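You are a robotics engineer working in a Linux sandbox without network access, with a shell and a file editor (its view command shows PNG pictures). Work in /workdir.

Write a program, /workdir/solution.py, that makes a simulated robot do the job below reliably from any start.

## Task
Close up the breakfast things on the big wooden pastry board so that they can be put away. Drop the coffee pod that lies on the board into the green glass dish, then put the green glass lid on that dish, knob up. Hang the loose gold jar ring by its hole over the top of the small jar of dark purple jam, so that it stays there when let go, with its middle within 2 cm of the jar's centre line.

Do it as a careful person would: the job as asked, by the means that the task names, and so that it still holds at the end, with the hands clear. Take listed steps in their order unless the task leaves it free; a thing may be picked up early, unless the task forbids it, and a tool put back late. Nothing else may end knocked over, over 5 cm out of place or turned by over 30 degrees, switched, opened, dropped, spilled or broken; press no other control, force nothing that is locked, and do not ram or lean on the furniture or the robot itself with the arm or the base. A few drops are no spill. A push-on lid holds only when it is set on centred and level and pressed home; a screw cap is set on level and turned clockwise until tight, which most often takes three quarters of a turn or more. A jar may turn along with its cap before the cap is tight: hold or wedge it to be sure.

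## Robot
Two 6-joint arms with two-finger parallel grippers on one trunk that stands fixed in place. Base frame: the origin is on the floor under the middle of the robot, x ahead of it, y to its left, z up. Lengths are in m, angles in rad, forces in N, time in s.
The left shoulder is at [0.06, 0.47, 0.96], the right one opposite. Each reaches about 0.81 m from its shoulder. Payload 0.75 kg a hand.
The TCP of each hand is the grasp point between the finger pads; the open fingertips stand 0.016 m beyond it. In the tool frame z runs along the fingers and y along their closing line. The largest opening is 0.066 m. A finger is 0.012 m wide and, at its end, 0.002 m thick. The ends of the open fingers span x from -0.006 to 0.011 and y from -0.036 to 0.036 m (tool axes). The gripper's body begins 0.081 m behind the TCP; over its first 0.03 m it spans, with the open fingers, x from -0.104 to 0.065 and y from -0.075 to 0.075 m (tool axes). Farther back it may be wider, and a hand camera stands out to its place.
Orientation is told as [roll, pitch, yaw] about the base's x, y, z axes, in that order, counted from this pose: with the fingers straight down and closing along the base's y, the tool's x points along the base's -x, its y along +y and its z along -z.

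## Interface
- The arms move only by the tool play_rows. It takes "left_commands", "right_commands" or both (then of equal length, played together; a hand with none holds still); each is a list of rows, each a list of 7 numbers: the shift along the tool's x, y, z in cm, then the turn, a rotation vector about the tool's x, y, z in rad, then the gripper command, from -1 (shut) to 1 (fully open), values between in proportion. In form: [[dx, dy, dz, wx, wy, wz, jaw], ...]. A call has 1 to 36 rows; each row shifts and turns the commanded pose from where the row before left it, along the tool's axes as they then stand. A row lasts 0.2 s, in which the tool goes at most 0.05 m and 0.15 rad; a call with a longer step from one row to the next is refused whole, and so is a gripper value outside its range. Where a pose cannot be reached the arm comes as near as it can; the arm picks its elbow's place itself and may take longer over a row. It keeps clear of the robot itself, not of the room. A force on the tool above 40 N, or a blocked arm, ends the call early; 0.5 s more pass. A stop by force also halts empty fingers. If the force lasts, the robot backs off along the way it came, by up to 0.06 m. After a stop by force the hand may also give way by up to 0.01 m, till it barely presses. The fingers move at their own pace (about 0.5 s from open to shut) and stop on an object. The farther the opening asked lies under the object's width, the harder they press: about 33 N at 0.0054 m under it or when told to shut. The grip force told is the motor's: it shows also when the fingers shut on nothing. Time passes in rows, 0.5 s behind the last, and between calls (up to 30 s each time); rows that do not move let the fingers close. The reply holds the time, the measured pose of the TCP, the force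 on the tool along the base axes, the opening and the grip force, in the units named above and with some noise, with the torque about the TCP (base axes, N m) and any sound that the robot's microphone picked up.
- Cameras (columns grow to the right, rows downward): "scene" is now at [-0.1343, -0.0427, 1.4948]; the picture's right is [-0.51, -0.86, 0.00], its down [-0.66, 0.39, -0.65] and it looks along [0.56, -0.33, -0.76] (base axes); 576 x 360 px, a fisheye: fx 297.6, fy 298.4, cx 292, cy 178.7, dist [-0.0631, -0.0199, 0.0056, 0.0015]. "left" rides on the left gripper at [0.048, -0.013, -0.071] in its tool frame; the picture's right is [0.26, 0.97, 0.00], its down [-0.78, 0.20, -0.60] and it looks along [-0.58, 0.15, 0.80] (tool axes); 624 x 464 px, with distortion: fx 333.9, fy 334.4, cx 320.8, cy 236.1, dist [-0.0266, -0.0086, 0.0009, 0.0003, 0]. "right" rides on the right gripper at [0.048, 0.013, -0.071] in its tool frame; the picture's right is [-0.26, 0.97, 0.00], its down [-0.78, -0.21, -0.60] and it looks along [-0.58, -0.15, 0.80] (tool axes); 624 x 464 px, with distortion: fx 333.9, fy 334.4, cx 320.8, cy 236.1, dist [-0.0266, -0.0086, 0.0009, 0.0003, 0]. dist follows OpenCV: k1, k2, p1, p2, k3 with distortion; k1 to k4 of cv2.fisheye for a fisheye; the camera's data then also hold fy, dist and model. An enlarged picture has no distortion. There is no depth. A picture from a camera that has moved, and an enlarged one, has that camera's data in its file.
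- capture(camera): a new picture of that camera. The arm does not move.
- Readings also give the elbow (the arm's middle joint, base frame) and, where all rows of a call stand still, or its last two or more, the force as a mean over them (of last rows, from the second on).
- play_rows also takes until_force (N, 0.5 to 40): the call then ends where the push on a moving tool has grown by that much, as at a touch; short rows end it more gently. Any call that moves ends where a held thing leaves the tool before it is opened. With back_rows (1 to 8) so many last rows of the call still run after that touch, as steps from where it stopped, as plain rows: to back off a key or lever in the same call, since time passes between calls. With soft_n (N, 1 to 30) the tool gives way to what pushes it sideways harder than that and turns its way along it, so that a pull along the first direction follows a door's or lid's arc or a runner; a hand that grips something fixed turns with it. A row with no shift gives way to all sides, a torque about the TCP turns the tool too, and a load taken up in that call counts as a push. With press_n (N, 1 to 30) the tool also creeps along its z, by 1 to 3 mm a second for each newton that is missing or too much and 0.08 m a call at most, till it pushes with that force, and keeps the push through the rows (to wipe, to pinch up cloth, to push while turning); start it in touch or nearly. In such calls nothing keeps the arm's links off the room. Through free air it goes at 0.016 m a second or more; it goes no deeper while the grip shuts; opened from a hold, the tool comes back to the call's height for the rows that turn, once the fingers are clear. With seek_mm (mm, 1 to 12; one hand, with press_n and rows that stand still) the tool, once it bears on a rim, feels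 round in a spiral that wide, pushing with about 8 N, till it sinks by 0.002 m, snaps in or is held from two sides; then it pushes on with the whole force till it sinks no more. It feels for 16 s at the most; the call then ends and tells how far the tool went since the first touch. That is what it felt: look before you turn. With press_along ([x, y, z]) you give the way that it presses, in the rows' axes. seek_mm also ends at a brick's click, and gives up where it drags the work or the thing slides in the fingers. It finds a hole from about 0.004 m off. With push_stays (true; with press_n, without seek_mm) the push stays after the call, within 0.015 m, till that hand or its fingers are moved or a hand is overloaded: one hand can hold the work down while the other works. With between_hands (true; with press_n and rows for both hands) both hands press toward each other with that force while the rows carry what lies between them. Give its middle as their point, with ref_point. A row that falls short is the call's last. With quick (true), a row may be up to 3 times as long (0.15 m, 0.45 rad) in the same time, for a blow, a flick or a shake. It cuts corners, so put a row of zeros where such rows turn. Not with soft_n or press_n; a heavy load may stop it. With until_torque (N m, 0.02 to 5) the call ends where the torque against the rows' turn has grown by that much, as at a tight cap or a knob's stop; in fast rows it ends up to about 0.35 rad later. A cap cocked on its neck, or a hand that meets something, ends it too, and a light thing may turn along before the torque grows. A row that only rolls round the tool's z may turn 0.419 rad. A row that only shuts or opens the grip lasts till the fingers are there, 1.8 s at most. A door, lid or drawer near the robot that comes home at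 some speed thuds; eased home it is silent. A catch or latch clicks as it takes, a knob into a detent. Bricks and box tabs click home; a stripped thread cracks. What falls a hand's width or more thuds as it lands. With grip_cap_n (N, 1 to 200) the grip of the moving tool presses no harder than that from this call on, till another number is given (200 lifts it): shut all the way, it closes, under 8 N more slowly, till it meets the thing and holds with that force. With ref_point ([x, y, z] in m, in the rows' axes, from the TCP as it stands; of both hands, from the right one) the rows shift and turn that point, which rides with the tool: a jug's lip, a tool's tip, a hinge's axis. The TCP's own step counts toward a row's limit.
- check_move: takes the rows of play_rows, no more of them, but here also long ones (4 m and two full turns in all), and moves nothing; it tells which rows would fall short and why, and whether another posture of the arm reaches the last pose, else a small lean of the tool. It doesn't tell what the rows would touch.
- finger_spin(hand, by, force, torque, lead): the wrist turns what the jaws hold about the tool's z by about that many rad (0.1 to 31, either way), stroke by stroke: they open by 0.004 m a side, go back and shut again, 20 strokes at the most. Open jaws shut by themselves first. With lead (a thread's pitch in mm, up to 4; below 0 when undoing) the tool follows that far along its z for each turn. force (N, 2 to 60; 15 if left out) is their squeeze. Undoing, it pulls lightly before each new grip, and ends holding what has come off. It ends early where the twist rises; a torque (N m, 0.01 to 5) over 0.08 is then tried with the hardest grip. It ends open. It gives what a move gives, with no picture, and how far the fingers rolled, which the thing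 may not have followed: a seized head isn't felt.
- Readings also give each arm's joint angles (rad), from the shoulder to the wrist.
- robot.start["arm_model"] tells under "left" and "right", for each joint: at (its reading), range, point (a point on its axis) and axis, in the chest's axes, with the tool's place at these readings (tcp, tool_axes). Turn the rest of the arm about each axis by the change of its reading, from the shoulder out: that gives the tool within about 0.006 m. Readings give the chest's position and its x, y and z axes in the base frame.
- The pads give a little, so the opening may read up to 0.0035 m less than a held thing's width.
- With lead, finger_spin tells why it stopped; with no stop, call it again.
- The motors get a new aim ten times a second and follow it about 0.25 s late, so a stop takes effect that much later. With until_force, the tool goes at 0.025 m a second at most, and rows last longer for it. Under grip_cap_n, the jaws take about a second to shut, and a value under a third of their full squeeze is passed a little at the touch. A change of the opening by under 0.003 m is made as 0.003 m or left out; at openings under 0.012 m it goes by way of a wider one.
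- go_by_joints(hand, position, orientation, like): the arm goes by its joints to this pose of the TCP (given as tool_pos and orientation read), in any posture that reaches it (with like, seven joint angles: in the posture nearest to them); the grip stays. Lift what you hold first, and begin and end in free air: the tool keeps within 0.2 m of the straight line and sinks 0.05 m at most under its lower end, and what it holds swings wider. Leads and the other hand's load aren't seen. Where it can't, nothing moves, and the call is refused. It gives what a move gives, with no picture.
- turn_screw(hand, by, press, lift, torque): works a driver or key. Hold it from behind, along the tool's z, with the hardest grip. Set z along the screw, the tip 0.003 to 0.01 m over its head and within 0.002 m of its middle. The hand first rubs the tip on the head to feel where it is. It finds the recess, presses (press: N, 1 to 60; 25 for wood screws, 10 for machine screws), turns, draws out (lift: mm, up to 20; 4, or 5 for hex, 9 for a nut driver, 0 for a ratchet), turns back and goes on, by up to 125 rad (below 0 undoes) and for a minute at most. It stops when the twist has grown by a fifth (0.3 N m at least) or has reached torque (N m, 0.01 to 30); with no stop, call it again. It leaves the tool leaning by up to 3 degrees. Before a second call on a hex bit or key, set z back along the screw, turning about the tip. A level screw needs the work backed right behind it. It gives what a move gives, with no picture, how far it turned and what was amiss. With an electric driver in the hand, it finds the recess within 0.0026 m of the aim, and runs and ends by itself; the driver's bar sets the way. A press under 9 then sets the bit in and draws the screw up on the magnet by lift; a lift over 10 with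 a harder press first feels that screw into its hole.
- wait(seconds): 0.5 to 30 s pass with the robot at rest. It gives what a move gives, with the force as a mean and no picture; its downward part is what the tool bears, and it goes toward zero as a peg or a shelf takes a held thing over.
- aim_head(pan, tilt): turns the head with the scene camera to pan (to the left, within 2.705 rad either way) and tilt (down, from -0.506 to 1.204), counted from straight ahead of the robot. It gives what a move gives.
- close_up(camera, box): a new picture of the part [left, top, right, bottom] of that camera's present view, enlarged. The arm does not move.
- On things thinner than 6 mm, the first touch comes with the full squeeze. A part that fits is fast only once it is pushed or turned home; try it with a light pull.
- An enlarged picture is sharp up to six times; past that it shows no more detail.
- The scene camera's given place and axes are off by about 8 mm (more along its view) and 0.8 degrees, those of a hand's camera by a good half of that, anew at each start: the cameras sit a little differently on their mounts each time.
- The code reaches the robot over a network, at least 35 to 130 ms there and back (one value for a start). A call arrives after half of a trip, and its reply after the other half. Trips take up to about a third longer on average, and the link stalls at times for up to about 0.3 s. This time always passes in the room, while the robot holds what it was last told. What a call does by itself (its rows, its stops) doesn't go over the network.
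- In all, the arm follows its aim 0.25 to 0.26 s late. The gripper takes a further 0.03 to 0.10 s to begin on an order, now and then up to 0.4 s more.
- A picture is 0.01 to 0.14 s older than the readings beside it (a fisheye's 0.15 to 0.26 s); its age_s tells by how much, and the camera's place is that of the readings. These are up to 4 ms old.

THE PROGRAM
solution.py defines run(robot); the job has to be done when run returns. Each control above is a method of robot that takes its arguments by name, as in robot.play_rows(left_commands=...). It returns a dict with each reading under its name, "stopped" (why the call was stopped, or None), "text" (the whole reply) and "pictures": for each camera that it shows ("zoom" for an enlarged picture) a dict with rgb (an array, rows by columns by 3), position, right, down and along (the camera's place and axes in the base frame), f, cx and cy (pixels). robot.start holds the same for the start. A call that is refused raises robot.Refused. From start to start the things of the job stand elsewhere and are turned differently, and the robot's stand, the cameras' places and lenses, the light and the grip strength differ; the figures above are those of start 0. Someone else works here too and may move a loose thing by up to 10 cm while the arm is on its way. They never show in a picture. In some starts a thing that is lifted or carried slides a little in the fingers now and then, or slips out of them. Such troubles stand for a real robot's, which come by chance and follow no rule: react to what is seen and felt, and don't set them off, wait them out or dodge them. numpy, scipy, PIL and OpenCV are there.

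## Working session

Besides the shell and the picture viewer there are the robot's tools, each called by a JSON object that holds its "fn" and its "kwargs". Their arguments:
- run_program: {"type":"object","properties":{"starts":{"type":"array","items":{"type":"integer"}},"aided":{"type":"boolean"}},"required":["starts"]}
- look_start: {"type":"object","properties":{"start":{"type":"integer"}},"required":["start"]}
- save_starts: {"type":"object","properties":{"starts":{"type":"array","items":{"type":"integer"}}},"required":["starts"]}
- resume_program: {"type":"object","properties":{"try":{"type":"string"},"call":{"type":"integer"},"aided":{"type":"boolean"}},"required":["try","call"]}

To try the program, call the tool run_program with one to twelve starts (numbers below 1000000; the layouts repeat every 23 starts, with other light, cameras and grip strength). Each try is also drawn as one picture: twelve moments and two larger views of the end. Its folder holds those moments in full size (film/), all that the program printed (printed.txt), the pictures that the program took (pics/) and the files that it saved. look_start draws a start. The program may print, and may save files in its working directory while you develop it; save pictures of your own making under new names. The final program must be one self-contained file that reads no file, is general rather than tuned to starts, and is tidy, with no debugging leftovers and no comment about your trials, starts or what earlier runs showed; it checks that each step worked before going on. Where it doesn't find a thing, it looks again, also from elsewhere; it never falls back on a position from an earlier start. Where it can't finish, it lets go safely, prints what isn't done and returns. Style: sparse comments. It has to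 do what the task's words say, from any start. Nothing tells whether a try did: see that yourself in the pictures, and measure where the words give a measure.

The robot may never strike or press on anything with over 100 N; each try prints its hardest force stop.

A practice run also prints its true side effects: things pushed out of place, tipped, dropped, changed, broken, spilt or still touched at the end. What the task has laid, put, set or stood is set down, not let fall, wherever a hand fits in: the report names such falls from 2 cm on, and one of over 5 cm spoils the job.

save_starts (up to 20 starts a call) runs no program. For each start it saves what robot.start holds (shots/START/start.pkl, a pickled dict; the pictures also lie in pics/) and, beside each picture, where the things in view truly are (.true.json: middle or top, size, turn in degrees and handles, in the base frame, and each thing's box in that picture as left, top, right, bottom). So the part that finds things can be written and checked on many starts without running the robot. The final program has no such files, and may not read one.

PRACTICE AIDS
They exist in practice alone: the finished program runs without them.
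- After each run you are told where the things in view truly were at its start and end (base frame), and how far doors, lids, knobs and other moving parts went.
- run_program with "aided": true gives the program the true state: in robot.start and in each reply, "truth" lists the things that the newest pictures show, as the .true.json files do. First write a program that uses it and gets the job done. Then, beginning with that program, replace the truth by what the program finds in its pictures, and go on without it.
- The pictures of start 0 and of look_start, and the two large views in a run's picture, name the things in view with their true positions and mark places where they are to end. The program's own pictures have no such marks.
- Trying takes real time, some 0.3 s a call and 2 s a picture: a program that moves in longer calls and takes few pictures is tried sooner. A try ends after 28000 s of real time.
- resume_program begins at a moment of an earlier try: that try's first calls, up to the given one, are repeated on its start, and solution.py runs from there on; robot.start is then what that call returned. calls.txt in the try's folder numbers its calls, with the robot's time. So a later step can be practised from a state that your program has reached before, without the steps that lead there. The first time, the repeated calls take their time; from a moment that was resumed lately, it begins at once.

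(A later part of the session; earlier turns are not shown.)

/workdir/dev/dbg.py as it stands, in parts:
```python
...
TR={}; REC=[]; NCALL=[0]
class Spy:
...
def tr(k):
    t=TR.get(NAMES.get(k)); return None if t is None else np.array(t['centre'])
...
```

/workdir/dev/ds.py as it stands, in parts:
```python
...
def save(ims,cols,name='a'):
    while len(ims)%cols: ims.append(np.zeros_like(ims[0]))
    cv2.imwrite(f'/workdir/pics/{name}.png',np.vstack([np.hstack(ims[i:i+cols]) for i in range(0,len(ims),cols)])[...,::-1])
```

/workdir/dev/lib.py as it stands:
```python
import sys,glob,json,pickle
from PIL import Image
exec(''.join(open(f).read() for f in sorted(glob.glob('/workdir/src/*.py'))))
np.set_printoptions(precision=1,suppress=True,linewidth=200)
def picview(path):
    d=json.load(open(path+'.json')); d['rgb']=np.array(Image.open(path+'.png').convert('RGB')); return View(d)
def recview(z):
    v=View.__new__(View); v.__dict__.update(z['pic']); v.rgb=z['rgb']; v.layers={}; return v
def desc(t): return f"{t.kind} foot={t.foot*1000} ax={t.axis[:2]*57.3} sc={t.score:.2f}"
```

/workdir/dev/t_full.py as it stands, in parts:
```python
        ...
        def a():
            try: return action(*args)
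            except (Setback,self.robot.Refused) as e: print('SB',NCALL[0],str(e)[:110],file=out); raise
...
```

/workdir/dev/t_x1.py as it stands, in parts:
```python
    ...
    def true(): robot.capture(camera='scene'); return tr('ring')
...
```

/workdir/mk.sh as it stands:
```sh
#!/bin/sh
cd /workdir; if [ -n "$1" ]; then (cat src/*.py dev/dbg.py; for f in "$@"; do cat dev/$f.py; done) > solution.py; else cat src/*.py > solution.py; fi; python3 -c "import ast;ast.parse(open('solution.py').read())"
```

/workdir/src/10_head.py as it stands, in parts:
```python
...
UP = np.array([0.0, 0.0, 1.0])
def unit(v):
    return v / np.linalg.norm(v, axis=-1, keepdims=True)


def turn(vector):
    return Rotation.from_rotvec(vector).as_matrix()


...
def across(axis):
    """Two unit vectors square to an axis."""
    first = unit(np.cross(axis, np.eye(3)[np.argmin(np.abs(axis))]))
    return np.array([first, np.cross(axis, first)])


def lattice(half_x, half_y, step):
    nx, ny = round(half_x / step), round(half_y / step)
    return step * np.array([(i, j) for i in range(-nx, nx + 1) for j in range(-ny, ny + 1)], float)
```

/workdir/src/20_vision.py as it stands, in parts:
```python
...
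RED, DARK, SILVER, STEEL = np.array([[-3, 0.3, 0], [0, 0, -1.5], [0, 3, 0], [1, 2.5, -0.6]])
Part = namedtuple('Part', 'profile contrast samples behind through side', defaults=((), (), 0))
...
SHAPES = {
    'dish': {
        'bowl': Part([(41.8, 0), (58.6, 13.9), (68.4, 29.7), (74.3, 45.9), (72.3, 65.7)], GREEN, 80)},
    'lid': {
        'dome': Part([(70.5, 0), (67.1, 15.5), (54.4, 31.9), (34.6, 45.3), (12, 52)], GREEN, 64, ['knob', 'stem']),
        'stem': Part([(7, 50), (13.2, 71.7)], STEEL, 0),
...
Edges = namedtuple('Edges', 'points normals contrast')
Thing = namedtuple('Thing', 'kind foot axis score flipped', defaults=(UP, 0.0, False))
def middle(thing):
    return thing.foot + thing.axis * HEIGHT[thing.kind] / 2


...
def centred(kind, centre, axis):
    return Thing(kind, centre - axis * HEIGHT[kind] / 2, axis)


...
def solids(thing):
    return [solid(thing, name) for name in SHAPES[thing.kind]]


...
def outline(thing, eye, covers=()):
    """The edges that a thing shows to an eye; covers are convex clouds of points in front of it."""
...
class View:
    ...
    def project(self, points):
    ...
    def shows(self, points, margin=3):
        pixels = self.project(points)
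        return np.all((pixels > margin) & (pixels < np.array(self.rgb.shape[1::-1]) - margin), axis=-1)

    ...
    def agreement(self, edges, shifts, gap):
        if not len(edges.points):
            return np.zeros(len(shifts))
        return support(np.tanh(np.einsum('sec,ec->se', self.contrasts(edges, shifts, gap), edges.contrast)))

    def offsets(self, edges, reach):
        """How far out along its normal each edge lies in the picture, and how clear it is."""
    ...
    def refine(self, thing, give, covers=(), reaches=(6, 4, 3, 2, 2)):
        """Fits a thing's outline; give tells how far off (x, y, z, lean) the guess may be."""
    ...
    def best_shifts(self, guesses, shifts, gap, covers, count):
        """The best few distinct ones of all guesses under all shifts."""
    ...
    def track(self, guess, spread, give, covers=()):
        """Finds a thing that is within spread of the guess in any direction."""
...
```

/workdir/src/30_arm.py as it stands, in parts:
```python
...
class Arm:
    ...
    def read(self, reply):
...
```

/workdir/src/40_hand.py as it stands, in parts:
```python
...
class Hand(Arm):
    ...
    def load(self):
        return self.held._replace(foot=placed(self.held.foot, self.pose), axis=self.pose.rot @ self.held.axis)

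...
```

{"fn": "resume_program", "kwargs": {"try": "088_start176", "call": 337, "aided": true}}

```text
start 176: the program ran to its end; ended at 452 s after 73 calls; force stops 0; side effects: none; picture: runs/089_start176/film.png
truly, at the start (base frame, m): coffee pod middle [0.503, 0.135, 0.956], turned 0.0 degrees; candy dish middle [0.523, -0.085, 0.967], turned 0.0 degrees; candy dish lid middle [0.523, -0.235, 0.983], turned 0.0 degrees; jar ring middle [0.505, 0.04, 0.942], turned 0.0 degrees; preserve jar middle [0.598, 0.03, 0.98], turned 0.0 degrees
truly, at the end (base frame, m): candy dish middle [0.523, -0.085, 0.967], turned 0.0 degrees; candy dish lid middle [0.521, -0.085, 1.049], turned 40.0 degrees; jar ring middle [0.615, 0.016, 1.004], turned -27.0 degrees; preserve jar middle [0.612, 0.018, 0.98], turned -4.0 degrees
truly, parts that move: island top drawer slides from 0 (shut) to 410 (open) mm: 0 at the start, 0 to 0 on the way, 0 at the end; island second drawer slides from 0 (shut) to 410 (open) mm: 0 at the start, 0 to 0 on the way, 0 at the end
o6.6 o7.5 [-15,7,37 e-20,5,37][-15,7,37 e-15,10,36][-8,-1,14 e-6,0,14][1,-0,-6 e1,0,-7][1,-0,-6 e1,0,-7]2,0,-6|1 h -8,-7 t58 b0.62; END [ 3. -2. 24.] 0 | [ 0. -0. 24.] 1 0.79
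Done
```

```bash
cd /workdir && python3 - <<'EOF'
import glob
c=[int(l.split()[0]) for l in open('runs/088_start176/calls.txt') if l.split()[-1] in('capture','close_up')]
p=[int(f.split('/')[-1][:3]) for f in sorted(glob.glob('runs/088_start176/pics/*.png'))][3:]
print(len(c),len(p),{b:a for a,b in zip(c,p) if b in(256,265,417,425,428,433,444,452)})
EOF
cat > dev/t_peek.py <<'EOF'
def run(robot):
    r=Spy(robot); r.capture(camera='scene'); s=robot.start
    print((tr('ring')-tr('jar'))*1000-[2.5,-1,54],TR['jar ring']['tilt'],s['left_tool_pos'],s['left_orientation'],s['left_joint angles'],s['left_force'])
EOF
./mk.sh t_peek
```

```text
214 214 {256: 226, 265: 234, 417: 377, 425: 385, 428: 388, 433: 392, 444: 403, 452: 411}
```

{"fn": "resume_program", "kwargs": {"try": "088_start176", "call": 385, "aided": true}}

```text
start 176: the program ran to its end; ended at 419 s after 1 calls; force stops 0; side effects: jar band is still touched; picture: runs/090_start176/film.png
truly, at the start (base frame, m): coffee pod middle [0.503, 0.135, 0.956], turned 0.0 degrees; candy dish middle [0.523, -0.085, 0.967], turned 0.0 degrees; candy dish lid middle [0.523, -0.235, 0.983], turned 0.0 degrees; jar ring middle [0.505, 0.04, 0.942], turned 0.0 degrees; preserve jar middle [0.598, 0.03, 0.98], turned 0.0 degrees
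truly, at the end (base frame, m): candy dish middle [0.523, -0.085, 0.967], turned 0.0 degrees; candy dish lid middle [0.521, -0.085, 1.049], turned 40.0 degrees; jar ring middle [0.623, 0.019, 1.035], turned -27.0 degrees; preserve jar middle [0.62, 0.02, 0.981], turned -6.0 degrees; ramekin middle [0.593, 0.145, 0.957], turned 0.0 degrees; pastry board middle [0.843, -0.048, 0.922], turned -1.0 degrees; island top drawer middle [0.68, -0.029, 0.744], slid to 0.0 (shut 0.0, open 0.41)
truly, parts that move: island top drawer slides from 0 (shut) to 410 (open) mm: 0 at the start, 0 to 0 on the way, 0 at the end; island second drawer slides from 0 (shut) to 410 (open) mm: 0 at the start, 0 to 0 on the way, 0 at the end
[ 0.5 -0.  -0. ] 4 [0.6444, 0.0488, 1.0451] [-0.105, -0.993, -0.581] [0.6, 0.785, 0.0, 0.707, 0.147, 0.661, -0.106] [-31.3, 19.1, -8.0]
```

{"fn": "resume_program", "kwargs": {"try": "088_start176", "call": 392, "aided": true}}

```text
start 176: the program ran to its end; ended at 430 s after 1 calls; force stops 0; side effects: jar band is still touched; picture: runs/091_start176/film.png
truly, at the start (base frame, m): coffee pod middle [0.503, 0.135, 0.956], turned 0.0 degrees; candy dish middle [0.523, -0.085, 0.967], turned 0.0 degrees; candy dish lid middle [0.523, -0.235, 0.983], turned 0.0 degrees; jar ring middle [0.505, 0.04, 0.942], turned 0.0 degrees; preserve jar middle [0.598, 0.03, 0.98], turned 0.0 degrees
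truly, at the end (base frame, m): candy dish middle [0.523, -0.085, 0.967], turned 0.0 degrees; candy dish lid middle [0.521, -0.085, 1.049], turned 40.0 degrees; jar ring middle [0.621, 0.02, 1.032], turned -27.0 degrees; preserve jar middle [0.619, 0.021, 0.98], turned -6.0 degrees; ramekin middle [0.593, 0.145, 0.957], turned 0.0 degrees; pastry board middle [0.843, -0.048, 0.922], turned -1.0 degrees
[-0.5 -0.  -2. ] 9 [0.642, 0.0505, 1.0422] [-0.11, -0.965, -0.583] [0.597, 0.789, 0.0, 0.696, 0.154, 0.698, -0.11] [15.5, -10.6, 4.6]
```

```bash
cd /workdir && ./mk.sh && cmp solution.py bak/solution_088.py && echo identical
```

```text
identical
```

{"fn": "run_program", "kwargs": {"starts": [186,187,188,189,190,191,192,193,194,195,196,199]}}

```text
start 186: the program ran to its end; ended at 170 s after 166 calls; force stops 0; side effects: none; picture: runs/092_start186/film.png
truly, at the start (base frame, m): coffee pod middle [0.38, 0.135, 0.956], turned 0.0 degrees; candy dish middle [0.4, -0.085, 0.967], turned 0.0 degrees; candy dish lid middle [0.4, -0.235, 0.983], turned 0.0 degrees; jar ring middle [0.382, 0.04, 0.942], turned 0.0 degrees; preserve jar middle [0.475, 0.03, 0.98], turned 0.0 degrees; ramekin middle [0.47, 0.145, 0.957], turned 0.0 degrees
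truly, at the end (base frame, m): candy dish middle [0.4, -0.085, 0.967], turned 0.0 degrees; candy dish lid middle [0.401, -0.086, 1.049], turned 36.0 degrees; jar ring middle [0.472, 0.025, 1.004], turned 15.0 degrees; preserve jar middle [0.47, 0.024, 0.98], turned -1.0 degrees; ramekin middle [0.47, 0.145, 0.957], turned 0.0 degrees
truly, parts that move: island top drawer slides from 0 (shut) to 410 (open) mm: 0 at the start, 0 to 0 on the way, 0 at the end
Setback: the lid has been moved
Done.

start 187: the program ran to its end; ended at 172 s after 168 calls; force stops 0; side effects: none; picture: runs/092_start187/film.png
truly, at the start (base frame, m): coffee pod middle [0.441, 0.235, 0.956], turned 0.0 degrees; candy dish middle [0.461, 0.015, 0.967], turned 0.0 degrees; candy dish lid middle [0.461, -0.135, 0.983], turned 0.0 degrees; jar ring middle [0.443, 0.14, 0.942], turned 0.0 degrees; preserve jar middle [0.536, 0.13, 0.98], turned 0.0 degrees; ramekin middle [0.531, 0.245, 0.957], turned 0.0 degrees
truly, at the end (base frame, m): coffee pod middle [0.467, 0.018, 0.963], turned -41.0 degrees; candy dish middle [0.461, 0.015, 0.967], turned 0.0 degrees; candy dish lid middle [0.464, 0.012, 1.049], turned 23.0 degrees; jar ring middle [0.534, 0.131, 1.024], turned -6.0 degrees; preserve jar middle [0.532, 0.123, 0.98], turned 5.0 degrees; ramekin middle [0.531, 0.245, 0.957], turned 0.0 degrees
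Done.

start 188: the program ran to its end; ended at 159 s after 156 calls; force stops 0; side effects: none; picture: runs/092_start188/film.png
truly, at the start (base frame, m): coffee pod middle [0.459, 0.135, 0.956], turned 0.0 degrees; candy dish middle [0.479, -0.085, 0.967], turned 0.0 degrees; candy dish lid middle [0.479, -0.235, 0.983], turned 0.0 degrees; jar ring middle [0.461, 0.04, 0.942], turned 0.0 degrees; preserve jar middle [0.554, 0.03, 0.98], turned 0.0 degrees; ramekin middle [0.549, 0.145, 0.957], turned 0.0 degrees
truly, at the end (base frame, m): coffee pod middle [0.465, -0.089, 0.962], turned -16.0 degrees; candy dish middle [0.479, -0.085, 0.967], turned 0.0 degrees; candy dish lid middle [0.482, -0.085, 1.049], turned 38.0 degrees; jar ring middle [0.56, 0.028, 1.004], turned -36.0 degrees; preserve jar middle [0.558, 0.028, 0.98], turned -5.0 degrees
truly, parts that move: island top drawer slides from 0 (shut) to 410 (open) mm: 0 at the start, 0 to 0 on the way, 0 at the end
Done.

start 189: the program ran to its end; ended at 148 s after 147 calls; force stops 0; side effects: none; picture: runs/092_start189/film.png
truly, at the start (base frame, m): coffee pod middle [0.38, 0.185, 0.956], turned 0.0 degrees; candy dish middle [0.4, -0.035, 0.967], turned 0.0 degrees; candy dish lid middle [0.4, -0.185, 0.983], turned 0.0 degrees; jar ring middle [0.382, 0.09, 0.942], turned 0.0 degrees; preserve jar middle [0.475, 0.08, 0.98], turned 0.0 degrees; ramekin middle [0.47, 0.195, 0.957], turned 0.0 degrees
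truly, at the end (base frame, m): candy dish middle [0.4, -0.035, 0.967], turned 0.0 degrees; candy dish lid middle [0.402, -0.033, 1.049], turned 32.0 degrees; jar ring middle [0.478, 0.08, 1.004], turned 15.0 degrees; preserve jar middle [0.476, 0.079, 0.98], turned 0.0 degrees; ramekin middle [0.47, 0.195, 0.957], turned 0.0 degrees
truly, parts that move: island top drawer slides from 0 (shut) to 410 (open) mm: 0 at the start, 0 to 0 on the way, 0 at the end
Done.

start 190: the program ran to its end; ended at 189 s after 176 calls; force stops 0; side effects: none; picture: runs/092_start190/film.png
truly, at the start (base frame, m): coffee pod middle [0.389, 0.235, 0.956], turned 0.0 degrees; candy dish middle [0.409, 0.015, 0.967], turned 0.0 degrees; candy dish lid middle [0.409, -0.135, 0.983], turned 0.0 degrees; jar ring middle [0.391, 0.14, 0.942], turned 0.0 degrees; preserve jar middle [0.484, 0.13, 0.98], turned 0.0 degrees; ramekin middle [0.479, 0.245, 0.957], turned 0.0 degrees
truly, at the end (base frame, m): candy dish middle [0.409, 0.015, 0.967], turned 0.0 degrees; candy dish lid middle [0.407, 0.015, 1.049], turned 24.0 degrees; jar ring middle [0.493, 0.127, 1.004], turned -34.0 degrees; preserve jar middle [0.49, 0.127, 0.98], turned -4.0 degrees; ramekin middle [0.479, 0.245, 0.957], turned 0.0 degrees
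truly, parts that move: island top drawer slides from 0 (shut) to 410 (open) mm: 0 at the start, 0 to 0 on the way, 0 at the end
Done.

start 191: the program ran to its end; ended at 179 s after 169 calls; force stops 0; side effects: none; picture: runs/092_start191/film.png
truly, at the start (base frame, m): coffee pod middle [0.394, 0.135, 0.956], turned 0.0 degrees; candy dish middle [0.414, -0.085, 0.967], turned 0.0 degrees; candy dish lid middle [0.414, -0.235, 0.983], turned 0.0 degrees; jar ring middle [0.396, 0.04, 0.942], turned 0.0 degrees; preserve jar middle [0.489, 0.03, 0.98], turned 0.0 degrees; ramekin middle [0.484, 0.145, 0.957], turned 0.0 degrees
truly, at the end (base frame, m): candy dish middle [0.414, -0.085, 0.967], turned 0.0 degrees; candy dish lid middle [0.413, -0.081, 1.049], turned 35.0 degrees; jar ring middle [0.499, 0.027, 1.004], turned 22.0 degrees; preserve jar middle [0.497, 0.027, 0.98], turned -11.0 degrees; ramekin middle [0.484, 0.145, 0.957], turned 0.0 degrees
truly, parts that move: island top drawer slides from 0 (shut) to 410 (open) mm: 0 at the start, 0 to 0 on the way, 0 at the end
Done.

start 192: the program ran to its end; ended at 154 s after 156 calls; force stops 0; side effects: none; picture: runs/092_start192/film.png
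truly, at the start (base frame, m): coffee pod middle [0.457, 0.235, 0.956], turned 0.0 degrees; candy dish middle [0.477, 0.015, 0.967], turned 0.0 degrees; candy dish lid middle [0.477, -0.135, 0.983], turned 0.0 degrees; jar ring middle [0.459, 0.14, 0.942], turned 0.0 degrees; preserve jar middle [0.552, 0.13, 0.98], turned 0.0 degrees; ramekin middle [0.547, 0.245, 0.957], turned 0.0 degrees
truly, at the end (base frame, m): candy dish middle [0.477, 0.015, 0.967], turned 0.0 degrees; candy dish lid middle [0.479, 0.013, 1.049], turned 19.0 degrees; jar ring middle [0.558, 0.13, 1.004], turned 22.0 degrees; preserve jar middle [0.556, 0.129, 0.98], turned -5.0 degrees; ramekin middle [0.547, 0.245, 0.957], turned 0.0 degrees
truly, parts that move: island top drawer slides from 0 (shut) to 410 (open) mm: 0 at the start, 0 to 0 on the way, 0 at the end
Done.

start 193: the program ran to its end; ended at 180 s after 166 calls; force stops 0; side effects: none; picture: runs/092_start193/film.png
truly, at the start (base frame, m): coffee pod middle [0.475, 0.185, 0.956], turned 0.0 degrees; candy dish middle [0.495, -0.035, 0.967], turned 0.0 degrees; candy dish lid middle [0.495, -0.185, 0.983], turned 0.0 degrees; jar ring middle [0.477, 0.09, 0.942], turned 0.0 degrees; preserve jar middle [0.57, 0.08, 0.98], turned 0.0 degrees; ramekin middle [0.565, 0.195, 0.957], turned 0.0 degrees
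truly, at the end (base frame, m): candy dish middle [0.495, -0.035, 0.967], turned 0.0 degrees; candy dish lid middle [0.497, -0.035, 1.049], turned 33.0 degrees; jar ring middle [0.576, 0.078, 1.004], turned -28.0 degrees; preserve jar middle [0.573, 0.079, 0.98], turned -5.0 degrees; ramekin middle [0.565, 0.195, 0.957], turned 0.0 degrees
truly, parts that move: island top drawer slides from 0 (shut) to 410 (open) mm: 0 at the start, 0 to 0 on the way, 0 at the end
Done.

start 194: the program ran to its end; ended at 239 s after 223 calls; force stops 0; side effects: none; picture: runs/092_start194/film.png
truly, at the start (base frame, m): coffee pod middle [0.4, 0.135, 0.956], turned 0.0 degrees; candy dish middle [0.42, -0.085, 0.967], turned 0.0 degrees; candy dish lid middle [0.42, -0.235, 0.983], turned 0.0 degrees; jar ring middle [0.402, 0.04, 0.942], turned 0.0 degrees; preserve jar middle [0.495, 0.03, 0.98], turned 0.0 degrees; ramekin middle [0.49, 0.145, 0.957], turned 0.0 degrees
truly, at the end (base frame, m): candy dish middle [0.42, -0.085, 0.967], turned 0.0 degrees; candy dish lid middle [0.42, -0.082, 1.049], turned 34.0 degrees; jar ring middle [0.505, 0.022, 1.004], turned 14.0 degrees; preserve jar middle [0.503, 0.021, 0.98], turned -13.0 degrees; ramekin middle [0.49, 0.145, 0.957], turned 0.0 degrees
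truly, parts that move: island top drawer slides from 0 (shut) to 410 (open) mm: 0 at the start, 0 to 0 on the way, 0 at the end
Done.

start 195: the program ran to its end; ended at 179 s after 168 calls; force stops 0; side effects: none; picture: runs/092_start195/film.png
truly, at the start (base frame, m): coffee pod middle [0.489, 0.185, 0.956], turned 0.0 degrees; candy dish middle [0.509, -0.035, 0.967], turned 0.0 degrees; candy dish lid middle [0.509, -0.185, 0.983], turned 0.0 degrees; jar ring middle [0.491, 0.09, 0.942], turned 0.0 degrees; preserve jar middle [0.584, 0.08, 0.98], turned 0.0 degrees; ramekin middle [0.579, 0.195, 0.957], turned 0.0 degrees
truly, at the end (base frame, m): candy dish middle [0.509, -0.035, 0.967], turned 0.0 degrees; candy dish lid middle [0.51, -0.035, 1.049], turned 28.0 degrees; jar ring middle [0.583, 0.071, 1.004], turned -27.0 degrees; preserve jar middle [0.58, 0.072, 0.98], turned -4.0 degrees; ramekin middle [0.579, 0.195, 0.957], turned 0.0 degrees
truly, parts that move: island top drawer slides from 0 (shut) to 410 (open) mm: 0 at the start, 0 to 0 on the way, 0 at the end
Setback: the lid has been moved
Done.

start 196: the program ran to its end; ended at 196 s after 200 calls; force stops 0; side effects: candy dish was pushed out of place; picture: runs/092_start196/film.png
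truly, at the start (base frame, m): coffee pod middle [0.555, 0.226, 0.956], turned 0.0 degrees; candy dish middle [0.575, 0.006, 0.967], turned 0.0 degrees; candy dish lid middle [0.575, -0.144, 0.983], turned 0.0 degrees; jar ring middle [0.557, 0.131, 0.942], turned 0.0 degrees; preserve jar middle [0.65, 0.121, 0.98], turned 0.0 degrees
truly, at the end (base frame, m): coffee pod middle [0.55, 0.139, 0.962], turned -15.0 degrees; candy dish middle [0.54, 0.138, 0.967], turned 3.0 degrees; candy dish lid middle [0.602, -0.104, 0.983], turned -3.0 degrees; jar ring middle [0.534, 0.229, 0.942], turned -10.0 degrees; preserve jar middle [0.652, 0.125, 0.98], turned -4.0 degrees
truly, parts that move: island top drawer slides from 0 (shut) to 410 (open) mm: 0 at the start, 0 to 0 on the way, 0 at the end
Setback: the lid has been moved
Setback: the lid is not where it was
Setback: the lid is not where it was
Setback: the dish has been moved
Setback: there is no room to let go of the lid
Setback: there is no room to take the lid
Not done: lid onto dish, ring onto jar

start 199: the program ran to its end; ended at 290 s after 266 calls; force stops 0; side effects: none; picture: runs/092_start199/film.png
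truly, at the start (base frame, m): coffee pod middle [0.503, 0.135, 0.956], turned 0.0 degrees; candy dish middle [0.523, -0.085, 0.967], turned 0.0 degrees; candy dish lid middle [0.523, -0.235, 0.983], turned 0.0 degrees; jar ring middle [0.505, 0.04, 0.942], turned 0.0 degrees; preserve jar middle [0.598, 0.03, 0.98], turned 0.0 degrees
truly, at the end (base frame, m): candy dish middle [0.523, -0.085, 0.967], turned 0.0 degrees; candy dish lid middle [0.526, -0.084, 1.049], turned 33.0 degrees; jar ring middle [0.608, 0.03, 1.004], turned -30.0 degrees; preserve jar middle [0.606, 0.031, 0.98], turned -7.0 degrees
truly, parts that move: island top drawer slides from 0 (shut) to 410 (open) mm: 0 at the start, 0 to 0 on the way, 0 at the end
Setback: the ring has slid to the ends of the fingers
Done.
```

View /workdir/runs/092_start196/film.png

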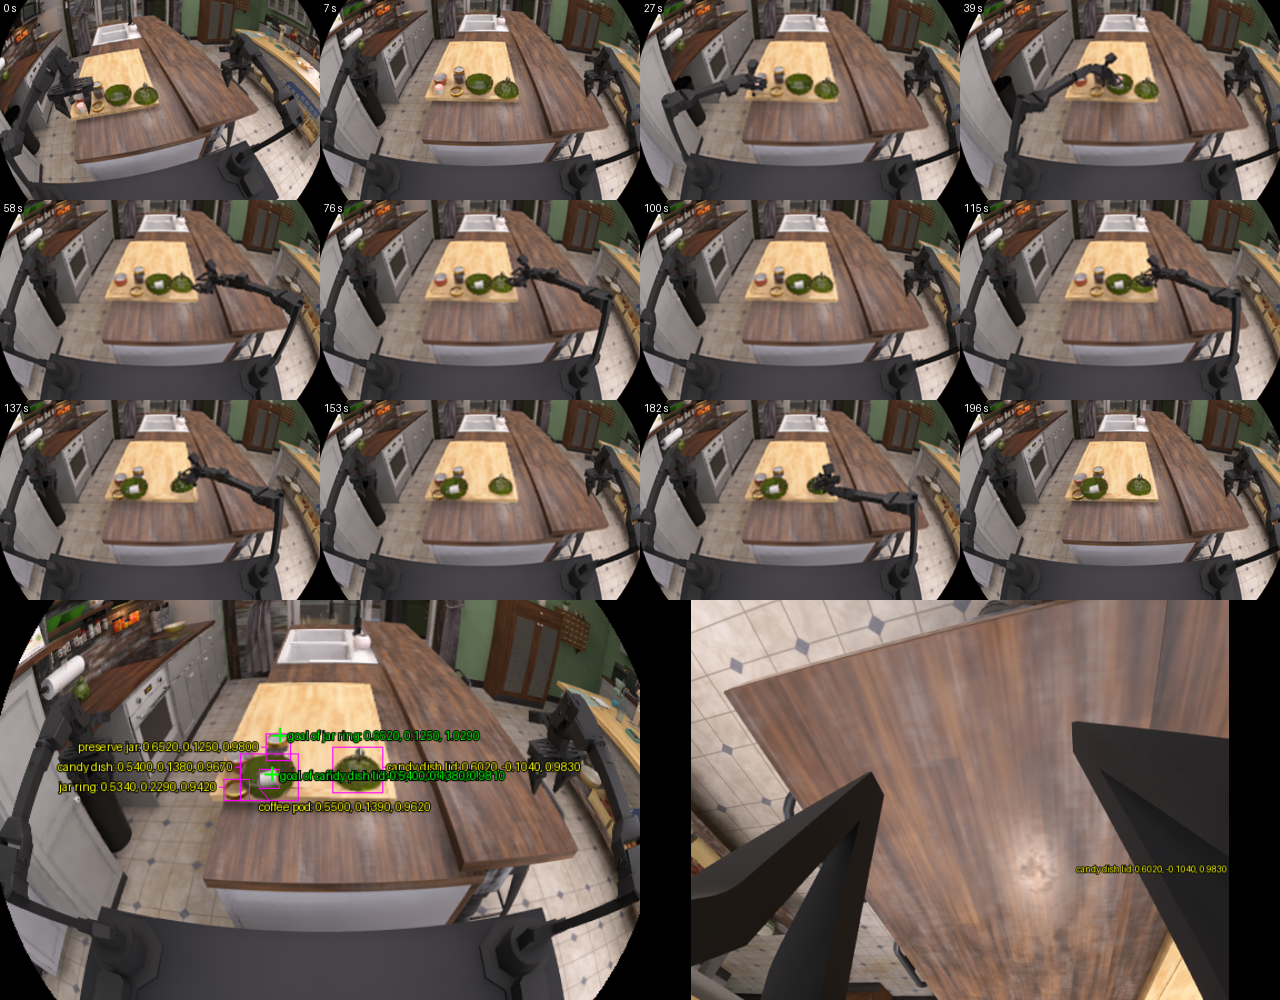

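```bash
cd /workdir && ls runs/092_start196/pics | grep png | sed 's/_zoom.png//; s/.png//' | tail -n +20 | tr '\n' ' '; echo; sed -n 45,175p runs/092_start196/calls.txt | awk '$4!="close_up"{printf "%s:%d:%s ", $1,$2,substr($4,1,2)}'
```

```text
028 029_left 032_left 035_left 040_left 044_left 045 046 060 061 062 063 064 065 066 067 068 069 070 075 081 082 083 084 085 086 087 088 089 093 094_right 100 101 102 103 104 105 109 110_right 116 117 118 119 120 121 125 126_right 130_right 133_right 142_right 148_right 149 150 169 170 171 172 173 174 175 176 177 178 179 180 181 182 183 184 185 186 190 191_right 195_right 197_right 202_right 217 218 219 220 221 222 223 224 225 
45:39:pl 46:41:pl 47:42:pl 48:44:pl 49:49:pl 50:50:go 51:52:pl 63:58:pl 64:59:pl 65:60:pl 67:63:pl 68:67:pl 69:68:go 70:69:pl 80:75:pl 81:76:pl 83:77:ca 84:79:pl 85:84:pl 86:85:go 87:86:pl 94:91:pl 95:92:pl 97:92:ca 98:95:pl 99:100:pl 100:100:go 101:101:pl 108:107:pl 109:108:pl 111:108:ca 112:109:pl 113:111:pl 114:112:pl 115:112:ca 116:114:pl 117:114:ca 118:116:pl 119:117:pl 120:118:pl 121:119:pl 122:121:pl 123:122:pl 124:124:pl 125:124:ca 126:127:pl 127:129:pl 128:130:pl 129:131:pl 130:131:ca 133:134:pl 134:136:pl 135:137:pl 136:138:pl 137:139:pl 138:140:pl 139:142:pl 140:143:pl 141:144:pl 142:145:pl 143:146:pl 144:148:pl 145:153:pl 146:154:go 147:155:pl 166:163:pl 167:164:pl 169:164:ca 170:165:pl 171:167:pl 172:168:pl 173:169:ca 174:170:pl 175:170:ca 
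```

```bash
cd /workdir && python3 - <<'EOF'
from PIL import Image
import json
R='runs/092_start196/pics/'; im=Image.new('RGB',(1280,800))
for i,n in enumerate((94,110,126,130,133,142,148,202)):
    im.paste(Image.open(R+'%03d_right.png'%n).rotate(180).resize((320,240)),(320*(i%4),240*(i//4)))
    d=json.load(open(R+'%03d_right.json'%n)); print(n,d['position'],d['along'])
for i,n in enumerate((121,125,149,150)): im.paste(Image.open(R+'%03d_zoom.png'%n).resize((320,320)),(320*i,480))
im.save('pics/a.png')
EOF
```

```text
94 [0.5278, -0.2231, 1.0143] [0.7084, 0.6852, 0.1697]
110 [0.53, -0.2236, 1.0132] [0.7062, 0.6893, 0.1613]
126 [0.5306, -0.2249, 1.0129] [0.7053, 0.6883, 0.1694]
130 [0.5463, -0.1995, 1.001] [0.7154, 0.6812, 0.1553]
133 [0.5583, -0.1823, 0.9908] [0.7128, 0.6845, 0.1532]
142 [0.5471, -0.1856, 1.0013] [0.7476, 0.6514, 0.1296]
148 [0.5144, -0.0522, 1.0805] [0.7549, 0.6358, 0.1607]
202 [0.5415, -0.1377, 0.9784] [0.9131, 0.1482, 0.38]
```

View /workdir/pics/a.png

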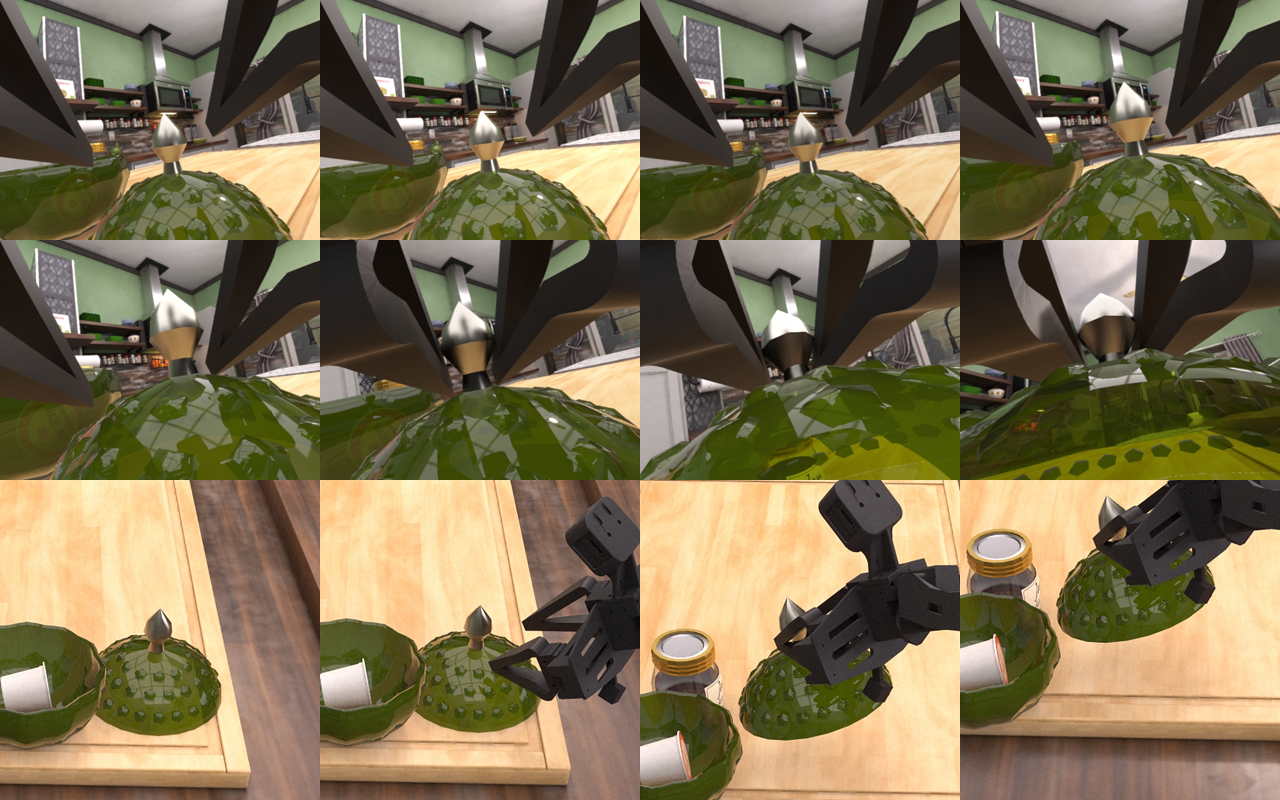

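```bash
cd /workdir && cat > /tmp/h5.py <<'EOF'
exec(open('/workdir/dev/lib.py').read())
im=Image.new('RGB',(1248,464)); dish=Thing('dish',np.array([0.575,0.006,0.934]))
for n in (94,110,126,130,133):
    v=picview(f'runs/092_start196/pics/{n:03d}_right'); out=[]
    for j,cov in enumerate(([],solids(dish))):
        t=v.track(Thing('lid',np.array([0.605,-0.115,0.934])),0.03,(0.015,0.015,0.015,0.04),cov); e=outline(t,v.eye,cov); sh=v.shows(e.points)
        out.append(desc(t)+' n%d'%sh.sum())
        if n==94:
            a=v.rgb.copy(); e=Edges(*(x[sh] for x in e)); o,c=v.offsets(e,0.002)
            for p,cc in zip(v.project(e.points),c): cv2.circle(a,tuple(int(x) for x in p),2,(0,255,255) if cc>0.4 else (255,0,0),-1)
            im.paste(Image.fromarray(a).rotate(180),(624*j,0))
    print(n,*out,sep=' | ')
im.save('pics/a.png')
EOF
python3 /tmp/h5.py
```

```text
94 | lid foot=[ 596.  -133.1  933.7] ax=[ 0.6 -0.5] sc=0.41 n64 | lid foot=[ 596.3 -133.7  933.7] ax=[0.2 0.1] sc=0.41 n62
110 | lid foot=[ 601.4 -129.1  933. ] ax=[-1.3 -0.6] sc=0.38 n67 | lid foot=[ 601.3 -129.4  932.9] ax=[-1.3 -0.4] sc=0.39 n63
126 | lid foot=[ 600.2 -132.1  932.5] ax=[-0.8  0.3] sc=0.40 n64 | lid foot=[ 601.  -130.6  932.3] ax=[-0.5  0.2] sc=0.38 n62
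130 | lid foot=[ 600.  -122.9  933.9] ax=[-0.8  0.7] sc=0.31 n64 | lid foot=[ 613.9 -121.3  952.5] ax=[ 0.2 -0.7] sc=0.35 n64
133 | lid foot=[ 601.1 -122.8  929.9] ax=[ 0.5 -0.7] sc=0.39 n55 | lid foot=[ 603.8 -120.   931. ] ax=[ 0.9 -0.7] sc=0.39 n54
```

View /workdir/pics/a.png

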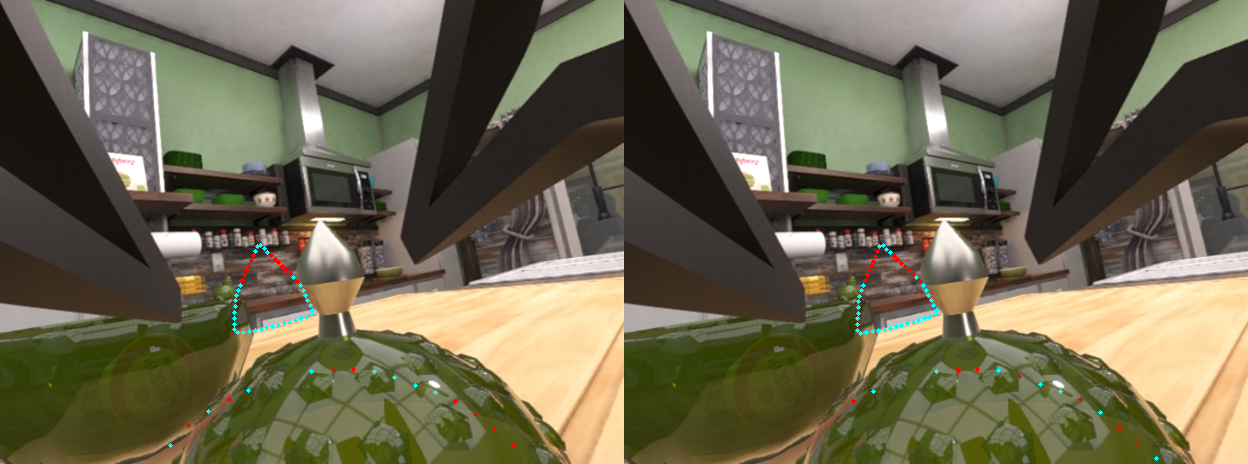

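```bash
cd /workdir && nproc && cat > /tmp/h6.py <<'EOF'
exec(open('/workdir/dev/lib.py').read())
cv2.setNumThreads(1)
def truth(s):
    for d in glob.glob('shots/*'):
        if int(d.split('/')[1])%23==s%23:
            for f in glob.glob(d+'/pics/*scene.true.json')+glob.glob(d+'/*scene.true.json'):
                j=json.load(open(f)); j=j if isinstance(j,list) else j.get('things',j)
                for t in j:
                    if t['name']=='candy dish lid': return np.array(t['centre'])-[0,0,0.049]
D=[]
for run in sorted(sum((glob.glob(f'runs/{r}_*') for r in('065','073','074','082','083','088','092')),[])):
    if 'lid' in open(run+'/printed.txt').read(): continue
    p=truth(int(run.split('start')[1]))
    if p is not None: D.append(([f[:-4] for f in sorted(glob.glob(run+'/pics/*_right.png'))[2:5]],p))
for a in (94,110,126): D.append(([f'runs/092_start196/pics/{n:03d}_right' for n in (a,130,133)],np.array([0.612,-0.122,0.936])))
D.append(([f'runs/092_start196/pics/{n:03d}_right' for n in (191,195,197)],np.array([0.612,-0.115,0.936])))
D.sort(key=lambda d:-json.load(open(d[0][0]+'.json'))['along'][2]); D=D[:16]+D[16::3]
L0=dict(SHAPES['lid']); ol=outline
def variant(name):
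    global outline
    L=dict(L0); outline=ol
    if 'D' in name: L['dome']=L['dome']._replace(samples=192)
    if 'S' in name: L['neck']=Part([(7.5,50),(6,59)],DARK,16,['dome'])
    if 'H' in name or 'B' in name:
        def outline(t,eye,covers=()):
            e=ol(t,eye,covers); room=(unit(e.points-eye)[:,2]>-0.1)&np.all(e.contrast==STEEL,axis=1)
            if 'B' in name:
                low=e.normals[:,2]<-0.5; e.contrast[room&~low]=[0.5,0,1]; return e
            return Edges(*(x[~room] for x in e))
    SHAPES['lid']=L
def one(a):
    name,i=a; variant(name); fs,p=D[i]; vs=[picview(f) for f in fs]; rng=np.random.default_rng(i); out=[]
    for _ in range(4):
        t=vs[0].track(Thing('lid',p+rng.normal(0,0.009,3)),0.03,(0.015,0.015,0.015,0.04)); r=[t]
        for v in vs[1:]: t=v.track(t,0.009,(0.015,0.015,0.015,0.01)); r.append(t)
        out.append([np.append((x.foot+0.074*x.axis-p-[0,0,0.074])*1000,x.score) for x in r])
    return np.array(out)
if __name__=='__main__':
    from multiprocessing import Pool
    print(len(D),[round(json.load(open(d[0][0]+'.json'))['along'][2],2) for d in D])
    for name in sys.argv[1:]:
        R=np.array(Pool(8).map(one,[(name,i) for i in range(len(D))]))
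        ref=np.median(R[:,:,2,:3],axis=1); f=lambda x:' '.join('%d'%round(v) for v in x)
        print(name,'first',f(np.linalg.norm(R[:,:,0,:3]-ref[:,None],axis=-1).max(1)))
        print('  last',f(np.linalg.norm(R[:,:,2,:3]-ref[:,None],axis=-1).max(1)))
        print('  minsc',f(100*R[...,3].min((1,2))),'mean ref',ref[16:].mean(0),ref[4:16].mean(0))
EOF
OMP_NUM_THREADS=1 OPENBLAS_NUM_THREADS=1 timeout 560 python3 /tmp/h6.py 0 D DH DB B
```

```text
2Traceback (most recent call last):
  File "/tmp/h6.py", line 17, in <module>
    D.sort(key=lambda d:-json.load(open(d[0][0]+'.json'))['along'][2]); D=D[:16]+D[16::3]
    ~~~~~~^^^^^^^^^^^^^^^^^^^^^^^^^^^^^^^^^^^^^^^^^^^^^^^^^^^^^^^^^^^^
  File "/tmp/h6.py", line 17, in <lambda>
    D.sort(key=lambda d:-json.load(open(d[0][0]+'.json'))['along'][2]); D=D[:16]+D[16::3]
                                        ~~~~^^^
IndexError: list index out of range
```

```bash
cd /workdir && sed -i 's/^D.sort/D=[d for d in D if len(d[0])==3]; D.sort/; s/Pool(8)/Pool(2)/' /tmp/h6.py && OMP_NUM_THREADS=1 OPENBLAS_NUM_THREADS=1 timeout 560 python3 /tmp/h6.py 0 D DH DB B
```

```text
29 [0.39, 0.22, 0.17, 0.17, 0.17, 0.16, 0.01, 0.01, -0.03, -0.04, -0.04, -0.09, -0.09, -0.09, -0.1, -0.14, -0.14, -0.14, -0.14, -0.15, -0.19, -0.2, -0.24, -0.24, -0.24, -0.24, -0.24, -0.25, -0.25]
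0 first 13 12 65 25 15 55 5 3 3 3 4 4 7 5 4 3 2 3 3 5 1 4 2 2 1 4 9 3 4
  last 1 6 62 33 19 53 0 0 0 0 1 4 2 0 0 0 0 1 0 1 0 1 0 0 0 0 0 0 0
  minsc 28 22 19 32 28 27 49 51 52 55 56 48 54 57 63 62 66 55 70 49 67 72 63 69 67 62 62 65 59 mean ref [0.4 1.4 0.6] [-3.5 -1.2 -0.8]
D first 45 30 27 39 19 36 5 2 4 3 2 7 6 3 3 1 1 3 2 5 0 4 2 2 1 17 14 2 3
  last 32 16 20 33 19 36 0 0 0 5 0 8 5 0 0 0 0 2 0 0 0 1 0 0 0 1 2 0 0
  minsc 16 34 30 37 33 25 56 61 61 56 63 51 59 65 69 67 70 54 72 63 69 68 63 70 68 49 55 66 63 mean ref [0.7 1.6 0.4] [ 0.3  2.1 -0.3]
DH first 15 3 14 14 27 17 6 2 5 3 2 7 6 3 3 1 1 3 2 6 0 4 2 2 1 17 14 2 3
  last 9 23 7 14 31 12 0 0 0 5 0 7 5 0 0 0 0 2 0 0 0 1 0 0 0 1 2 0 0
  minsc 33 35 55 55 42 51 56 74 62 58 71 51 62 73 71 71 74 54 72 63 69 68 63 70 68 49 55 66 63 mean ref [0.7 1.6 0.4] [ 1.1  1.6 -0.3]
DB first 52 18 24 31 26 26 4 3 4 3 2 7 5 2 3 1 1 3 2 6 0 4 2 2 1 17 14 2 3
  last 51 13 18 44 13 21 0 0 0 6 0 6 5 0 0 0 0 2 0 0 0 1 0 0 0 1 2 0 0
  minsc 12 35 31 30 34 38 56 72 62 58 70 51 62 73 71 71 74 54 72 63 69 68 63 70 68 49 55 66 63 mean ref [0.7 1.6 0.4] [ 1.   0.5 -0.3]
B first 16 18 27 8 19 18 7 1 3 3 3 5 6 4 4 2 0 3 2 6 1 4 2 2 1 4 9 3 4
  last 4 16 20 1 18 24 0 0 0 0 1 1 2 0 0 0 0 1 0 2 0 1 0 0 0 0 0 0 0
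  minsc 30 19 42 47 33 42 49 66 56 65 62 53 61 69 67 69 72 55 70 49 67 72 63 69 67 62 62 65 59 mean ref [0.4 1.5 0.6] [-1.  -0.8  0.2]
```

```bash
cd /workdir && cat > /tmp/h7.py <<'EOF'
exec(open('/workdir/dev/lib.py').read())
from scipy.optimize import least_squares
R='runs/092_start196/pics/'
a,b=picview(R+'094_right'),picview(R+'133_right')
tip=least_squares(lambda p:np.append(a.project(p)-[301,243],b.project(p)-[297,364]),[0.61,-0.12,1.03]).x; print(tip)
im=Image.new('RGB',(1248,464))
for j,v in enumerate((a,b)):
    t=v.refine(Thing('lid',tip-0.098*UP),(0.015,0.015,0.015,0.04),(),(2,2,2)); print(desc(t)); e=outline(t,v.eye); sh=v.shows(e.points)
    x=v.rgb.copy(); e=Edges(*(x[sh] for x in e)); o,c=v.offsets(e,0.002); print(v.agreement(e,np.zeros((1,3)),0.003))
    for p,cc in zip(v.project(e.points),c): cv2.circle(x,tuple(int(x) for x in p),2,(0,255,255) if cc>0.4 else (255,0,0),-1)
    im.paste(Image.fromarray(x).rotate(180),(624*j,0))
im.save('pics/a.png')
EOF
python3 /tmp/h7.py
```

```text
[ 0.6 -0.1  1. ]
lid foot=[ 628.7 -134.5  942.2] ax=[-0.2 -0.6] sc=0.37
[0.3]
lid foot=[ 632.8 -132.2  942.1] ax=[-0.4  0. ] sc=0.17
[-0.2]
```

View /workdir/pics/a.png

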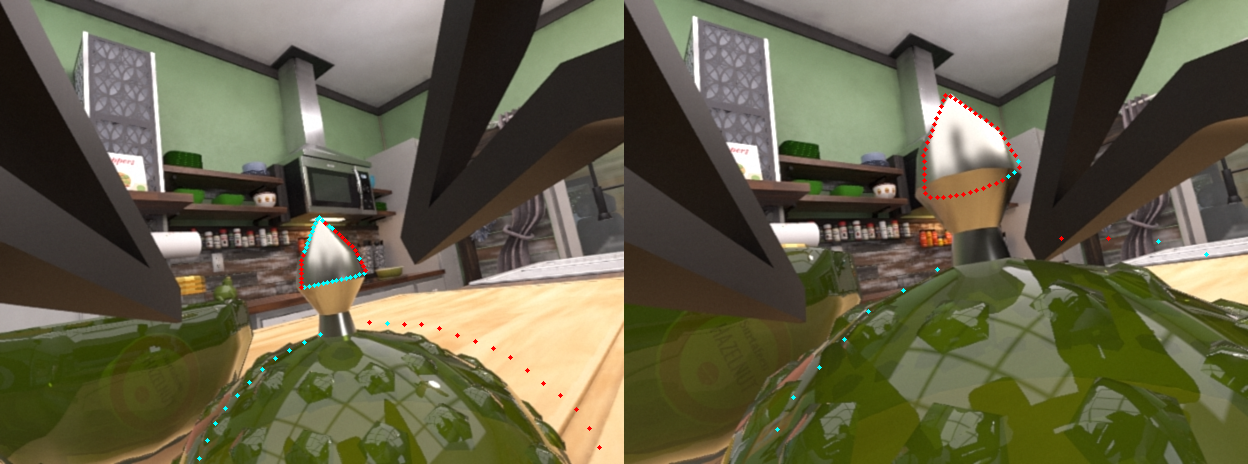

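```bash
cd /workdir && python3 - <<'EOF'
s=open('/tmp/h6.py').read()
s=s.replace("np.array([0.612,-0.122,0.936])","np.array([0.62,-0.128,0.938])")
s=s.replace("    SHAPES['lid']=L\n","""    SHAPES['lid']=L
    def track(self, guess, spread, give, covers=()):
        sight = unit(middle(guess) - self.eye)
        distance = np.linalg.norm(middle(guess) - self.eye)
        depths = np.unique(lattice(spread, 0, 0.08 * distance)[:, 0])
        rolls=(0,-0.08,0.08) if 'R' in name and spread>0.02 else (0,)
        guesses = [centred(guess.kind,middle(guess)+ d * sight,turn(r*sight)@guess.axis) for d in depths for r in rolls]
        found = self.best_shifts(guesses, lattice(spread, spread, 0.003) @ across(sight), 0.003, covers, 2)
        fits = [self.refine(f, give, covers) for f in [guess] + found] + [self.refine(f, give, covers, (2, 2, 2)) for f in [guess]+found[:'F' in name]]
        return max(fits, key=lambda f: f.score - 0.1 * np.linalg.norm(f.foot - guess.foot) / spread)
    View.track=track
""")
s=s.replace("ref[4:16].mean(0))","ref[:6].round().tolist())")
open('/tmp/h6.py','w').write(s)
EOF
OMP_NUM_THREADS=1 OPENBLAS_NUM_THREADS=1 timeout 570 python3 /tmp/h6.py R BR BRF DBR
```

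```text
29 [0.39, 0.22, 0.17, 0.17, 0.17, 0.16, 0.01, 0.01, -0.03, -0.04, -0.04, -0.09, -0.09, -0.09, -0.1, -0.14, -0.14, -0.14, -0.14, -0.15, -0.19, -0.2, -0.24, -0.24, -0.24, -0.24, -0.24, -0.25, -0.25]
R first 7 12 29 22 15 9 4 3 3 3 5 3 6 5 4 3 2 2 3 5 1 4 2 2 2 4 31 3 4
  last 15 6 26 13 19 8 0 0 0 0 0 0 0 0 0 0 0 0 0 0 0 0 0 0 0 0 27 0 0
  minsc 17 22 20 25 28 24 48 50 52 54 58 54 57 57 63 62 66 62 70 56 67 77 63 69 67 63 45 65 59 mean ref [0.5 1.5 0.6] [[10.0, -3.0, -27.0], [-4.0, -9.0, 4.0], [1.0, 5.0, 4.0], [0.0, -5.0, 6.0], [-0.0, -1.0, 4.0], [1.0, -8.0, 7.0]]
BR first 14 19 7 8 19 7 6 2 3 3 3 5 5 4 4 2 0 2 3 6 1 4 2 2 2 4 31 3 4
  last 2 2 1 2 18 3 0 2 0 0 0 0 0 0 0 0 0 0 0 0 0 0 0 0 0 0 27 0 0
  minsc 29 41 45 46 33 46 49 66 56 65 66 63 65 69 67 69 72 62 70 56 67 77 63 69 67 63 45 65 59 mean ref [0.6 1.6 0.5] [[11.0, -21.0, 1.0], [5.0, -16.0, 4.0], [4.0, -8.0, -0.0], [4.0, -8.0, -0.0], [6.0, -5.0, 5.0], [5.0, -8.0, -0.0]]
BRF first 8 19 6 8 19 7 6 2 3 3 3 5 5 4 4 2 0 2 3 6 1 4 2 2 2 4 31 3 4
  last 2 2 1 2 23 1 0 2 0 0 0 0 0 0 0 0 0 0 0 0 0 0 0 0 0 0 27 0 0
  minsc 30 41 46 46 33 46 49 66 56 65 66 63 65 69 67 69 72 62 70 56 67 77 63 69 67 63 45 65 59 mean ref [0.8 1.6 0.5] [[12.0, -22.0, 2.0], [4.0, -16.0, 4.0], [5.0, -8.0, -0.0], [4.0, -8.0, -0.0], [6.0, -5.0, 5.0], [5.0, -8.0, -0.0]]
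DBR first 13 28 23 7 20 7 4 3 4 3 2 3 5 2 3 1 1 2 2 6 0 3 2 2 1 3 13 2 3
  last 9 13 26 0 8 0 0 0 0 0 0 0 0 0 0 0 0 0 0 0 0 0 0 0 0 0 0 0 0
  minsc 34 26 38 48 34 49 57 72 62 70 70 64 71 73 71 71 74 64 72 63 69 78 63 70 68 66 59 66 63 mean ref [0.9 1.7 0.4] [[6.0, -20.0, -1.0], [4.0, -1.0, 2.0], [5.0, -7.0, 0.0], [5.0, -7.0, 0.0], [6.0, -6.0, 4.0], [5.0, -7.0, 0.0]]
```

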